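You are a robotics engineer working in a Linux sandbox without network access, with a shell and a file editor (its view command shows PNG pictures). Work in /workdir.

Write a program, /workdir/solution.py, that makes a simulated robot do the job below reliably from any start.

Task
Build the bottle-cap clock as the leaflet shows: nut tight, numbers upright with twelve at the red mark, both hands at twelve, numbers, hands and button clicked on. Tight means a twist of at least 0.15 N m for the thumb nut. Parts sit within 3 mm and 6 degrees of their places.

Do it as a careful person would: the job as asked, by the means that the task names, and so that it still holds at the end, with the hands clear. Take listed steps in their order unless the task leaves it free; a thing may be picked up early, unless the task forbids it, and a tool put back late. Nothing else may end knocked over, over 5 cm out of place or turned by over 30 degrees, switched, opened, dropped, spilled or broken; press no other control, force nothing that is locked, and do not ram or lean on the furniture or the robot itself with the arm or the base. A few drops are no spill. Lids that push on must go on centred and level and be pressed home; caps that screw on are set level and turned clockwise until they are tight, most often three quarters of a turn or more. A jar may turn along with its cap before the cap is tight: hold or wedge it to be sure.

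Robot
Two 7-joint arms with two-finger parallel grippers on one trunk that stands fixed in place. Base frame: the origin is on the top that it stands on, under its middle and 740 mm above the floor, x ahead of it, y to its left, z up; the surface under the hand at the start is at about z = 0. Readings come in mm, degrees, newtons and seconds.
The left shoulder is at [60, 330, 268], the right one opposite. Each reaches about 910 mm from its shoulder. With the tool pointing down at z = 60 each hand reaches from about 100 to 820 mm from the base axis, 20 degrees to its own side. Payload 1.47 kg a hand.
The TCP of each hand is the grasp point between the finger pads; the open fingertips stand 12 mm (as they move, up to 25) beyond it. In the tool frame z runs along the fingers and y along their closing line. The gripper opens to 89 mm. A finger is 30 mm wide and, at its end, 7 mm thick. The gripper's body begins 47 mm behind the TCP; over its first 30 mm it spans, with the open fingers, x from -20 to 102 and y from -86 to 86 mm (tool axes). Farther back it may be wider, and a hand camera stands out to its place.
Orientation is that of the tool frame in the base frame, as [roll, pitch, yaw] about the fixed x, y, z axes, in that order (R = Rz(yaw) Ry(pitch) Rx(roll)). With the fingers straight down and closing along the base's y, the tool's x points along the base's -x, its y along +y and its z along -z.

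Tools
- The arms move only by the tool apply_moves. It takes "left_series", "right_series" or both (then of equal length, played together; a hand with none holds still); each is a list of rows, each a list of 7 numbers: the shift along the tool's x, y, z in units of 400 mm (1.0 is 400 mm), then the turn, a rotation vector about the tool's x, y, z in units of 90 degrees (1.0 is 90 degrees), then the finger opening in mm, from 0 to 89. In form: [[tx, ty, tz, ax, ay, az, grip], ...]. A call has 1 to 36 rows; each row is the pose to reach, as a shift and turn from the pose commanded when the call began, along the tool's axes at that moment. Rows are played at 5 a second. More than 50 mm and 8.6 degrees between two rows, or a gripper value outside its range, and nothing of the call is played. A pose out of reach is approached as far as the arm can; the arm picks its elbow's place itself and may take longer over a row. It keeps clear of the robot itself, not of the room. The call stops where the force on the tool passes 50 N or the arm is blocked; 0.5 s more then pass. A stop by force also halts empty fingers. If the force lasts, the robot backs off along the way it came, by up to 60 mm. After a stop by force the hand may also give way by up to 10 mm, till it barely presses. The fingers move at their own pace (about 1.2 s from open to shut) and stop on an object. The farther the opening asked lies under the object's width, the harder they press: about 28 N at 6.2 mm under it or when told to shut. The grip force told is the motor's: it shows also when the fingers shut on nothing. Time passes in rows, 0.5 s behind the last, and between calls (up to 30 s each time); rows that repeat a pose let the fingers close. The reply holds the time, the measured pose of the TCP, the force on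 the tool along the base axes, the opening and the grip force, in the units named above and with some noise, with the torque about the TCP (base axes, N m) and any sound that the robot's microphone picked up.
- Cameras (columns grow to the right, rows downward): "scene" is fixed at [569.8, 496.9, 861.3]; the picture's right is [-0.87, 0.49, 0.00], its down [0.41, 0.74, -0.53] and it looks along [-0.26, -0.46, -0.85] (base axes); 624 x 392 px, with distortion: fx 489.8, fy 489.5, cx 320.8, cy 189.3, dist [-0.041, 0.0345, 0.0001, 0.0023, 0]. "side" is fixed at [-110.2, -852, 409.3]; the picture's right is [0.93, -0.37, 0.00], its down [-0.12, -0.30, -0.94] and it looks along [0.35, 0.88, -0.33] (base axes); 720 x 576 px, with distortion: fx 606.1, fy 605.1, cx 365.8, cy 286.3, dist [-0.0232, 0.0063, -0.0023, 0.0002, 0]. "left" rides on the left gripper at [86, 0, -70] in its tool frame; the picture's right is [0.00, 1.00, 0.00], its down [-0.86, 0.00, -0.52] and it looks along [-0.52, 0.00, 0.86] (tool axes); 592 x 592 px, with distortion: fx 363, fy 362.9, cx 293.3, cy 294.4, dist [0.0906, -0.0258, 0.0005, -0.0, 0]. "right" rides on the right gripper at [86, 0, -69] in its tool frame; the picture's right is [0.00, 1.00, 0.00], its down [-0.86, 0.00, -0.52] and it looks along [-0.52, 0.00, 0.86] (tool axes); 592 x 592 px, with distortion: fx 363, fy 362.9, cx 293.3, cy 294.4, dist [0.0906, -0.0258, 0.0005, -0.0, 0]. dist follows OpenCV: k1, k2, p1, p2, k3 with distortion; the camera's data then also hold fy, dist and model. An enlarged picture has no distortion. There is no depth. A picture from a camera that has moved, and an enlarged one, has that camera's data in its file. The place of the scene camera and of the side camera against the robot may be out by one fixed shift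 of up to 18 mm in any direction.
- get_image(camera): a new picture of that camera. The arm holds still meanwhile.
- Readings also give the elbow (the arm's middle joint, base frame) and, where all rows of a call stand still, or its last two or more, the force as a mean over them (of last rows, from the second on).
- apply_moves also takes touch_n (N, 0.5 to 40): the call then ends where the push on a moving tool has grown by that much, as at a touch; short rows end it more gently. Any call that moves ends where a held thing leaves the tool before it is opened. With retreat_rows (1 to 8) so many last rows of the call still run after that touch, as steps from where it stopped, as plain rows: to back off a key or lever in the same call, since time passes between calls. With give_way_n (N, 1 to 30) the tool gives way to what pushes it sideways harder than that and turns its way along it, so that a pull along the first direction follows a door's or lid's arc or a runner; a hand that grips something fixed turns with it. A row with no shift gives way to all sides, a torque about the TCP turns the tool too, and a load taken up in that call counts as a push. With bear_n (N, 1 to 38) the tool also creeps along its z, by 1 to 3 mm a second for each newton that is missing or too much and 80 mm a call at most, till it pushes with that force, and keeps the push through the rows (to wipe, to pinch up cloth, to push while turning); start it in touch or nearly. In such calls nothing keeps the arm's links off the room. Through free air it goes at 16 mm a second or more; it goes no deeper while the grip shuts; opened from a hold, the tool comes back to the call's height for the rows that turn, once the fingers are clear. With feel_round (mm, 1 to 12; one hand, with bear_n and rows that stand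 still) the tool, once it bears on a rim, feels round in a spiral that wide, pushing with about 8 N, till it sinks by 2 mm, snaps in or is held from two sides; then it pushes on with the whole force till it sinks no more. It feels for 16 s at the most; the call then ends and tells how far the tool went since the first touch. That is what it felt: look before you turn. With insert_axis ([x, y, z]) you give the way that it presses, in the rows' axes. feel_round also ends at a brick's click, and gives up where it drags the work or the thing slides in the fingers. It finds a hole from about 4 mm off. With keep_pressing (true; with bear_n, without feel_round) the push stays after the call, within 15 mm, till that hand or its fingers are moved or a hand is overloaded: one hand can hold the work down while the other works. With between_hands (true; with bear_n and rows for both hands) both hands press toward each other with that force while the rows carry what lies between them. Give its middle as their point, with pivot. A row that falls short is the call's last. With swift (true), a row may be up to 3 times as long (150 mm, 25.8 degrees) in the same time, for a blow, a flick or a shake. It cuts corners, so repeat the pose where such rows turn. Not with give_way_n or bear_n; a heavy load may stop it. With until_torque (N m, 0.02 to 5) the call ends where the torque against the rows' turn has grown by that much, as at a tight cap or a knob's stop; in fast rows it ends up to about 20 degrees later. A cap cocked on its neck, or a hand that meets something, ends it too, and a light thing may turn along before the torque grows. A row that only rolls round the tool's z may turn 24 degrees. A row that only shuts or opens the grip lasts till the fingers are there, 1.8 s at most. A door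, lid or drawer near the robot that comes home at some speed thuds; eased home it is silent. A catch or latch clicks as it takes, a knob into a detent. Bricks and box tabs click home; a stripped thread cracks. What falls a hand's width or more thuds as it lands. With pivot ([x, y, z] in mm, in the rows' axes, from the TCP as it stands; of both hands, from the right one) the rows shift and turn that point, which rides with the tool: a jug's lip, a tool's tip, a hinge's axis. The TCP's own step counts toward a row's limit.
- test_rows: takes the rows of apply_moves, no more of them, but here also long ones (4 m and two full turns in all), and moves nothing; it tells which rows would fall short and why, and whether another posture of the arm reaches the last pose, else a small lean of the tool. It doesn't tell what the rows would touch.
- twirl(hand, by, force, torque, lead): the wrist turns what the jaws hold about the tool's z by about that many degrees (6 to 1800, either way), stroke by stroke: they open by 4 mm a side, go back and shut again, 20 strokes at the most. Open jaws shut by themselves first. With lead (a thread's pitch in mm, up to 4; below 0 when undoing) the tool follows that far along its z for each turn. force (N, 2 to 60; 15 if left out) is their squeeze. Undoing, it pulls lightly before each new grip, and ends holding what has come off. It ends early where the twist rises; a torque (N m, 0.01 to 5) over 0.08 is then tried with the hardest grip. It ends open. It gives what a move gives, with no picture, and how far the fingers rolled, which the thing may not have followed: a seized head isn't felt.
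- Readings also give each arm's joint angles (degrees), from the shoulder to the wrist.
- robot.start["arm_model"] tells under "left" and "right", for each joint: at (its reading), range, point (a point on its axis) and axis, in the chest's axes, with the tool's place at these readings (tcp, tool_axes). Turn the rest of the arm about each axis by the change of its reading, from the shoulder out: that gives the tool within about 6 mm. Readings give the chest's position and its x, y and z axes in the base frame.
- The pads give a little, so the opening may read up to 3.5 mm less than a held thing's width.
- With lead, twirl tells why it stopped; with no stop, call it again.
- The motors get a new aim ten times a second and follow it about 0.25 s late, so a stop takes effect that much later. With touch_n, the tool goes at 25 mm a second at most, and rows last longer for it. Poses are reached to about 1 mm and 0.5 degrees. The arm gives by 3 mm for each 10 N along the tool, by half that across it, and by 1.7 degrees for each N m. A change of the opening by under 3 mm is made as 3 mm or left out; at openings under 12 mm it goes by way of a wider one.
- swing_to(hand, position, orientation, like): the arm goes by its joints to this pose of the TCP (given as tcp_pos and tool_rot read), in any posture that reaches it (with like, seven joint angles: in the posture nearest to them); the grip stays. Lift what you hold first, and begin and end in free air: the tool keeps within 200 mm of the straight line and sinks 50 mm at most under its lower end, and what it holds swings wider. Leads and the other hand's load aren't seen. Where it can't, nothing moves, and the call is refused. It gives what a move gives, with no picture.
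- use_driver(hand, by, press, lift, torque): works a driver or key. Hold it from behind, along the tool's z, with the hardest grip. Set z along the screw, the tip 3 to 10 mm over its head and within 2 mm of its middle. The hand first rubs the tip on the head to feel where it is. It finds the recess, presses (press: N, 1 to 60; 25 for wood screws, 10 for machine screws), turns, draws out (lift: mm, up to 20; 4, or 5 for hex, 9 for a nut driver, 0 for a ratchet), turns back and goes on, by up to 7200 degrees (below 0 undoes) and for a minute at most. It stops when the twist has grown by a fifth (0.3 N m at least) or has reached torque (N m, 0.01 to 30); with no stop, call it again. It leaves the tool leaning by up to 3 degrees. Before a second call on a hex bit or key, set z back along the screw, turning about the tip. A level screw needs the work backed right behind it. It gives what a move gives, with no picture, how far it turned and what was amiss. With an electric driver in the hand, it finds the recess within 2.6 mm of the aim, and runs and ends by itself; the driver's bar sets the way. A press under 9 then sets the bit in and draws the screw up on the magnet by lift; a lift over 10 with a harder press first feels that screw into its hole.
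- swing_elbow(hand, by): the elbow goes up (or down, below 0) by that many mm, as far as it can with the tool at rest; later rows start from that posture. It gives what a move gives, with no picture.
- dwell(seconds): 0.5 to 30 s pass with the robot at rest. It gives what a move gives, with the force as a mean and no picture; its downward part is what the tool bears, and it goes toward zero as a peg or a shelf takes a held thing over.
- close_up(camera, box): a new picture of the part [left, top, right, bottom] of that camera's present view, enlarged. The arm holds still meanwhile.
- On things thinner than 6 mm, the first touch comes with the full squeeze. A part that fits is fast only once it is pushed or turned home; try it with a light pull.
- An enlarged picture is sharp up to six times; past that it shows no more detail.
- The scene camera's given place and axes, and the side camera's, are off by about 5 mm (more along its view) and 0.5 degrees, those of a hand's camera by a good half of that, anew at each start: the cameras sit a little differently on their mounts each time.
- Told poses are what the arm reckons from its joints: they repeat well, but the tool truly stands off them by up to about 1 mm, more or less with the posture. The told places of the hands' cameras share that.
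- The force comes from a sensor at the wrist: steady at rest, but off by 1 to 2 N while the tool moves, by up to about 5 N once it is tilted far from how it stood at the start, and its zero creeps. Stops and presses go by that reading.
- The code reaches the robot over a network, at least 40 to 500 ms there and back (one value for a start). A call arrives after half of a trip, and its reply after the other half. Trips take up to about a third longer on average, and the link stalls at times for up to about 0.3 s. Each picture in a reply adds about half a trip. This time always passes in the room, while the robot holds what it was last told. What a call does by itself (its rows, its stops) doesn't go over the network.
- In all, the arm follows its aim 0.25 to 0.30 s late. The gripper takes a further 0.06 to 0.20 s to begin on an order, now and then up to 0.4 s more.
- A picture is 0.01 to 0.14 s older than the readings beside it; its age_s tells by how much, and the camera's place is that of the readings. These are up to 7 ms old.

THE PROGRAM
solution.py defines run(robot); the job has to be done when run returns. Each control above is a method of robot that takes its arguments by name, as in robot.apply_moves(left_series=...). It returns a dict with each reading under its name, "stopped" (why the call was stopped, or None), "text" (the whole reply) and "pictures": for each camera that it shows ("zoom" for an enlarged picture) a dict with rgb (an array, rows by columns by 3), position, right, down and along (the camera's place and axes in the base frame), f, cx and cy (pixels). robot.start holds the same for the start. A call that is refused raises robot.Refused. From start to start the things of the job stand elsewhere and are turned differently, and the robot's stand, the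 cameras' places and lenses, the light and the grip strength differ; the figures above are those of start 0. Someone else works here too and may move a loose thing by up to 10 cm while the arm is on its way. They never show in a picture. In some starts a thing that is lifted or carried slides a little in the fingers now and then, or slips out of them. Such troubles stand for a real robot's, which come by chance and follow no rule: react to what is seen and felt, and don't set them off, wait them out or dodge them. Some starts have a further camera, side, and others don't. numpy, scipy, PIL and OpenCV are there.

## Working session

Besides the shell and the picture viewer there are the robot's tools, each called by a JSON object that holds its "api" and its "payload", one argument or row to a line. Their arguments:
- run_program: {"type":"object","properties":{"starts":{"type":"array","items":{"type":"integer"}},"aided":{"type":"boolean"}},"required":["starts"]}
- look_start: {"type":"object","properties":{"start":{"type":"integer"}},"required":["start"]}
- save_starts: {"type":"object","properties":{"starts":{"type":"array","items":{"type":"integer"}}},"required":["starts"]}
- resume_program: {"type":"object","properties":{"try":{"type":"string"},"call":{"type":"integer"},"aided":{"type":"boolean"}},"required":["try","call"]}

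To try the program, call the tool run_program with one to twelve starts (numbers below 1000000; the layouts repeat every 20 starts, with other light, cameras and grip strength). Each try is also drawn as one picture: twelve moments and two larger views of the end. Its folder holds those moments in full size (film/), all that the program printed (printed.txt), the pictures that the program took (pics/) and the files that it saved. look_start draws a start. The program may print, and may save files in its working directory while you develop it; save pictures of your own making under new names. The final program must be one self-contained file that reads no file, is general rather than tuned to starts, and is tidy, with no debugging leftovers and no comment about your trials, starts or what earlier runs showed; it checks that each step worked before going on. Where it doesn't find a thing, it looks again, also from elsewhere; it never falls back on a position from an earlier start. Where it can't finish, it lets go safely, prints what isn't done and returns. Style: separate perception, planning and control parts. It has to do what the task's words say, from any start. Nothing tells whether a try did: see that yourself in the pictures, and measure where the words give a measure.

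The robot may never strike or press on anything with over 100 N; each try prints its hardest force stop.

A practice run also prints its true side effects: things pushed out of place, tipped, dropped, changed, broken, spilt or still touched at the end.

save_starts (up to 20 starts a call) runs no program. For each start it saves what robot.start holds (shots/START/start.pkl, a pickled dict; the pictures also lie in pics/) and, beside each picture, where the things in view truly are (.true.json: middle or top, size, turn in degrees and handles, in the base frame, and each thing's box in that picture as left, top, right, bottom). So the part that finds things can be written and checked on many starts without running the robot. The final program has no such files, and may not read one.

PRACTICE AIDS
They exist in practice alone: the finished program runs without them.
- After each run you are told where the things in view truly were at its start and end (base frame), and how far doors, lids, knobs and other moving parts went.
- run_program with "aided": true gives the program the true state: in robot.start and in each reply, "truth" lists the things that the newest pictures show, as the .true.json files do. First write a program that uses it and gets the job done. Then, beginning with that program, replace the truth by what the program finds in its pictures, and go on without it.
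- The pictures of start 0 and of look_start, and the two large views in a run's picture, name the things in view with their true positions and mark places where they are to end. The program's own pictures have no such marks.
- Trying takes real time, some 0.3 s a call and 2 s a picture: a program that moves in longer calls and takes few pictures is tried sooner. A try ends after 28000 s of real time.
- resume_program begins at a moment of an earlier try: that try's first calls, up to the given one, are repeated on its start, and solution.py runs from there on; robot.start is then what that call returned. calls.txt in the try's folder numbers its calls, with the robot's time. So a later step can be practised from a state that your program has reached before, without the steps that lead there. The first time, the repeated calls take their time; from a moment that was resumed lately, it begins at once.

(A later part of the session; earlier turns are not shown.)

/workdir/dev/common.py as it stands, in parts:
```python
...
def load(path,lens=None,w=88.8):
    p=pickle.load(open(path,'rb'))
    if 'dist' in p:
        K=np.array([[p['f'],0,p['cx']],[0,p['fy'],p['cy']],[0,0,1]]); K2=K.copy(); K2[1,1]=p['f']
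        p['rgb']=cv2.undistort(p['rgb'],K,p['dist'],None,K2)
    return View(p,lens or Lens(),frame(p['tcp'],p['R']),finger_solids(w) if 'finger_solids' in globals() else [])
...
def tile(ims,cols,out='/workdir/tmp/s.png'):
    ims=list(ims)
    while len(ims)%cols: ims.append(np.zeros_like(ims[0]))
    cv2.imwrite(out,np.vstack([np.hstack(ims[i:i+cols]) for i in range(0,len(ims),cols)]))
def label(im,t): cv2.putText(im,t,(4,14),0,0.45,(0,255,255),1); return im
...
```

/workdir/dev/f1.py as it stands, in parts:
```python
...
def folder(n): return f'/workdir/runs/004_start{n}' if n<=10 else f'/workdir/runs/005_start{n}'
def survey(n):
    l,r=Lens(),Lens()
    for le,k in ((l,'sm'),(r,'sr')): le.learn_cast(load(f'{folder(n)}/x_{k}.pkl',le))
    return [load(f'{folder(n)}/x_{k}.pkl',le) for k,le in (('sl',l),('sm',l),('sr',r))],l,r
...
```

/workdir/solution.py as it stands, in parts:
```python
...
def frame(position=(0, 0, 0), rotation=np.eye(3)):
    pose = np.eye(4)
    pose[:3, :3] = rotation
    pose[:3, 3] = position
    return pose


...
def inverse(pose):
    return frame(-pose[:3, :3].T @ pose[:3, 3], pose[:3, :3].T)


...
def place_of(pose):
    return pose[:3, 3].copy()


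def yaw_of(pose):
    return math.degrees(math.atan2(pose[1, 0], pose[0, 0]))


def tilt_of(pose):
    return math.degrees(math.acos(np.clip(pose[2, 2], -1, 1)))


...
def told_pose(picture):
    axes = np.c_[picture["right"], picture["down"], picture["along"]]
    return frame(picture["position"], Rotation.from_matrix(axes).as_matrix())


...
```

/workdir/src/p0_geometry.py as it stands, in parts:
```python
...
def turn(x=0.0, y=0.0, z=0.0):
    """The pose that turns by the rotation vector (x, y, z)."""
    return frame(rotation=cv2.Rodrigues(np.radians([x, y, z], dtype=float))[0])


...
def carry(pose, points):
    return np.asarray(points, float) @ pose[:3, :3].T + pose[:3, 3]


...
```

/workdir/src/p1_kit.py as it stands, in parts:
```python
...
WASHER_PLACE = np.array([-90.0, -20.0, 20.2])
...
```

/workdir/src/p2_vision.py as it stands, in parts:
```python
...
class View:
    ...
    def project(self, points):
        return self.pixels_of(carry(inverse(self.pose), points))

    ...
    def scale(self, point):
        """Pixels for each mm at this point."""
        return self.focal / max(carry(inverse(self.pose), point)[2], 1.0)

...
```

View /workdir/tmp/s.png

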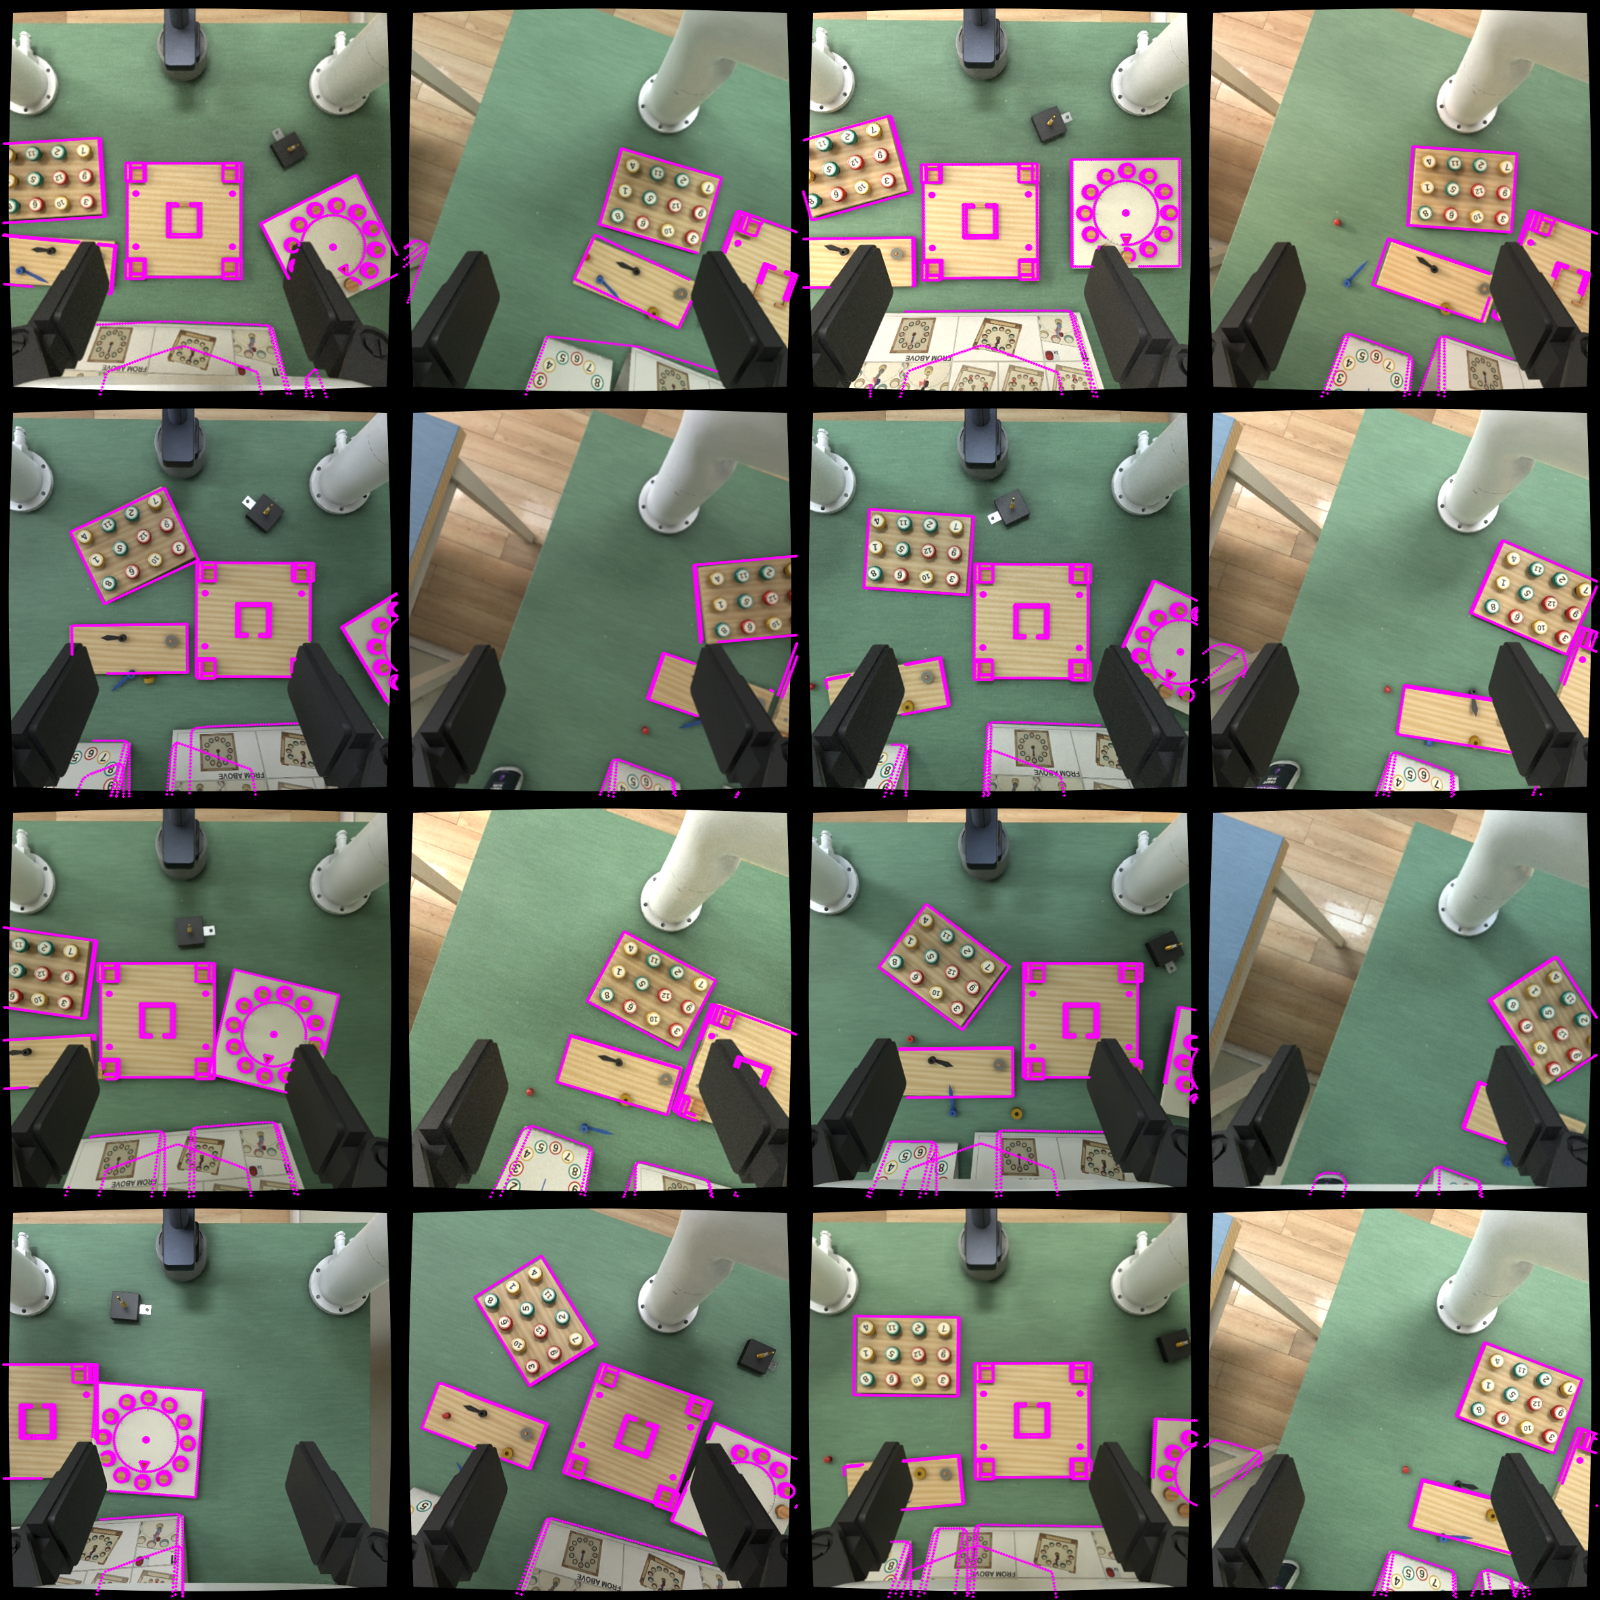

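```bash
cd /workdir && grep -n -A6 "def viewpose" dev/base.py; sed -n '/^def run/,$p' runs/005_start11/solution.py | head -30; cat > dev/f2.py <<'EOF'
exec(open('/workdir/dev/common.py').read())
for n in range(20):
    s=pickle.load(open(f'/workdir/shots/{n}/start.pkl','rb')); out=f'{n:2d}'
    for side in ('left','right'):
        t=frame(s[side+'_tcp_pos'],Rotation.from_euler('xyz',s[side+'_tool_rot'],degrees=True).as_matrix()); p=s['pictures'][side]
        m=inverse(t)@told_pose(p); out+=f" {place_of(t).round()} y{yaw_of(t):.0f} m{place_of(m).round()} {tilt_of(m):.0f} f{p['f']:.0f} {p['rgb'].shape[0]}"
    print(out,place_of(frame(s['arm_model']['left']['point'][0])).round(),s['chest position'])
EOF
python3 dev/f2.py
```

```text
28:    def viewpose(s,target,dist,yaw,tilt):
29-        R=ori(yaw,tilt); return np.array(target)-R@(CAMP+CAMA*dist),R
30-    def zoom(s,target,size,name):
31-        c=s.p+s.R@CAMP; al=s.R@CAMA; ri=s.R[:,1]; do=np.cross(al,ri)
32-        v=np.array(target)-c; z=v@al; u=293.3+363*(v@ri)/z; w=294.4+363*(v@do)/z; h=max(49.5,363*size/2/z)
33-        h=min(h,295); u=np.clip(u,h,592-h); w=np.clip(w,h,592-h)
34-        r=s.r.close_up(camera=s.side,box=[float(u-h),float(w-h),float(u+h),float(w+h)])
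def run(robot):
    L=A(robot,'left'); R=A(robot,'right')
    w=np.array(truth(robot.start,'steel washer')[0]['centre']); caps=np.array([t['centre'] for t in truth(robot.start,'number cap')])
    swing(L,*L.viewpose([300,330,0],520,180-20,31)); 
    swing(R,*R.viewpose([300,-400,0],520,180+20,31)); 
    L.pic('sl'); R.pic('sr')
    swing(L,*L.viewpose([300,30,0],520,180,31)); L.pic('sm')
    swing(L,*L.viewpose([300,330,0],520,180-20,31)); 
    t=w+[20,-110,-10]
    swing(R,*R.viewpose(t+[60,0,0],400,180,31)); R.zoom(t,460,'strip0')
    for i,(dx,dy) in enumerate([(-60,-100),(-60,80),(80,-100),(80,80)]): R.zoom(t+[dx,dy,0],220,f'q{i}')
    t=caps.mean(0)
    swing(R,*R.viewpose(t,300,-90,31)); R.zoom(t,240,'tray')
 0 [462.  -2. 349.] y-180 m[ 86.   0. -70.] 31 f363 592 [ 358. -360.  317.] y-180 m[ 86.   0. -70.] 31 f363 592 [ 60. 330.   0.] [-0.1, 0.1, 268.0]
 1 [462. -22. 265.] y-180 m[ 87.  -0. -70.] 31 f363 592 [ 353. -379.  321.] y-180 m[ 86.  -1. -70.] 31 f363 592 [ 60. 330.   0.] [-0.1, -0.1, 268.1]
 2 [462. -24. 268.] y180 m[ 86.   0. -70.] 31 f363 592 [ 369. -476.  356.] y-180 m[ 86.   0. -70.] 31 f363 592 [ 60. 330.   0.] [0.1, 0.1, 267.8]
 3 [360. 153. 350.] y180 m[ 87.  -0. -70.] 31 f363 592 [ 429. -173.  279.] y180 m[ 86.  -1. -70.] 31 f363 592 [ 60. 330.   0.] [0.1, 0.0, 268.1]
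 4 [455.  87. 270.] y180 m[ 86.  -0. -70.] 31 f363 592 [ 347. -306.  336.] y180 m[ 86.  -0. -70.] 31 f363 592 [ 60. 330.   0.] [-0.2, 0.0, 267.9]
 5 [388. -52. 297.] y180 m[ 86.   0. -70.] 31 f363 592 [ 440. -465.  256.] y-180 m[ 86.   1. -70.] 31 f363 592 [ 60. 330.   0.] [-0.2, -0.0, 268.0]
 6 [383. 259. 345.] y-180 m[ 86.  -0. -70.] 31 f363 592 [ 436. -154.  287.] y-180 m[ 86.  -0. -70.] 31 f363 592 [ 60. 330.   0.] [0.1, 0.1, 267.9]
 7 [462. -23. 306.] y180 m[ 86.   0. -70.] 31 f363 592 [  68. -731.  332.] y-180 m[ 87.   1. -70.] 31 f363 592 [ 60. 330.   0.] [-0.0, 0.0, 268.1]
 8 [360. 154. 342.] y-180 m[ 86.   0. -70.] 31 f363 592 [ 363. -146.  320.] y180 m[ 86.   1. -70.] 31 f363 592 [ 60. 330.   0.] [0.0, -0.0, 268.1]
 9 [413. 413. 272.] y-180 m[ 86.   1. -70.] 31 f363 592 [460. -55. 249.] y180 m[ 87.   1. -70.] 31 f363 592 [ 60. 330.   0.] [-0.1, 0.0, 268.0]
10 [460.  45. 272.] y-180 m[ 86.   1. -70.] 31 f363 592 [ 371. -276.  311.] y-180 m[ 86.   0. -70.] 31 f363 592 [ 60. 330.   0.] [0.1, -0.1, 268.0]
11 [388.  44. 276.] y180 m[ 86.   0. -70.] 31 f363 592 [ 379. -265.  313.] y-180 m[ 86.   1. -70.] 31 f363 592 [ 60. 330.   0.] [0.2, -0.2, 267.9]
12 [390.  35. 308.] y180 m[ 86.  -0. -70.] 31 f363 592 [ 429. -476.  269.] y180 m[ 86.   0. -70.] 31 f363 592 [ 60. 330.   0.] [0.0, -0.1, 268.1]
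13 [456.  77. 268.] y180 m[ 87.  -0. -70.] 31 f363 592 [ 391. -249.  327.] y180 m[ 86.  -0. -70.] 31 f363 592 [ 60. 330.   0.] [-0.0, -0.1, 268.0]
14 [385.  74. 341.] y-180 m[ 86.   0. -70.] 31 f363 592 [ 458. -448.  254.] y-180 m[ 86.   0. -70.] 31 f363 592 [ 60. 330.   0.] [-0.1, 0.1, 268.2]
15 [461.  42. 227.] y-180 m[ 86.   1. -70.] 31 f363 592 [ 389. -250.  330.] y-180 m[ 87.   0. -70.] 31 f363 592 [ 60. 330.   0.] [-0.1, 0.1, 268.0]
16 [386.  64. 280.] y-180 m[ 86.  -0. -70.] 31 f363 592 [ 376. -270.  293.] y180 m[ 86.   0. -70.] 31 f363 592 [ 60. 330.   0.] [0.1, 0.2, 268.0]
17 [388.  58. 298.] y-180 m[ 86.   1. -70.] 31 f363 592 [ 382. -262.  322.] y180 m[ 86.   1. -70.] 31 f363 592 [ 60. 330.   0.] [-0.1, 0.0, 268.0]
18 [389. -45. 335.] y180 m[ 86.  -0. -70.] 31 f363 592 [ 445. -461.  264.] y-180 m[ 86.   0. -70.] 31 f363 592 [ 60. 330.   0.] [-0.1, -0.2, 268.0]
19 [462. -16. 309.] y-180 m[ 86.   0. -70.] 31 f363 592 [  68. -730.  305.] y180 m[ 86.   0. -70.] 31 f363 592 [ 60. 330.   0.] [0.0, 0.0, 268.0]
```

```bash
cd /workdir && cat > dev/f3.py <<'EOF'
exec(open('/workdir/dev/f1.py').read().split("if __name__")[0])
ims=[]
def crop(v,c,size=60):
    px=v.project(c); s=size*v.scale(c)/2
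    M=np.array([[100/s,0,100-px[0]*100/s],[0,100/s,100-px[1]*100/s]])
    return cv2.warpAffine(np.clip(v.rgb[...,::-1],0,255).astype(np.uint8),M,(200,200),flags=cv2.INTER_CUBIC)
for n in range(1,20):
    V,l,r=survey(n); P=pickle.load(open(f'/workdir/tmp/P{n}.pkl','rb')); st=P['strip']
    if yaw_of(st)>0: st=st@turn(z=180)
    c=carry(st,WASHER_PLACE)
    for k in (('strip0','strip1') if n<=10 else ('q1',)):
        v=load(f'{folder(n)}/x_{k}.pkl',r); ims.append(label(crop(v,c),f'{n}'))
for f in sorted(glob.glob('/workdir/runs/012_start5/v*.pkl'))[-8:]: ims.append(label(cv2.resize(pickle.load(open(f,'rb'))['rgb'][...,::-1],(200,200)),f[-8:-4]))
tile(ims,8)
EOF
python3 dev/f3.py; grep -n "fit\|view" runs/012_start5/log.txt | tail -22 | cut -c1-160
```

```text
7:  view 3 r
9:  view 4 r
11:  view 5 r
14:  view 6 r
16:  view 7 r
19:  view 8 r
20:fit pick [408.38, -217.67, 20.21, 0.0, 0.0] d [0.58, -0.57, 0.01, 0.0, 0.0, 0.0] agree 1.0
27:  view 9 r
28:fit held [344.4, -49.06, 73.83, 30.0, 0.22] d [0.41, 0.76, 0.12, 0.0, 0.0, 0.0] agree 0.7
29:  view 10 r
30:fit dial [345.03, -49.18, 27.98, 0.07, 0.32] d [-0.09, 0.44, -0.02, -0.31, 0.09, 0.03] agree 0.92
36:  view 11 r
38:  view 12 r
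39:fit pick [476.74, -279.26, 10.34, 12.7, 0.0] d [-0.04, -0.36, 0.34, 0.0, 0.0, 0.2] agree 0.89
46:  view 13 r
47:fit held [344.36, -47.9, 73.77, 59.49, 0.5] d [1.52, 0.51, 0.13, -0.0, 0.0, -0.42] agree 0.91
48:  view 14 r
49:fit dial [344.62, -48.77, 27.88, 0.14, 0.32] d [-0.42, 0.41, -0.1, 0.0, -0.0, 0.06] agree 0.9
55:  view 15 r
58:  view 16 r
61:  view 17 r
64:  view 18 r
```

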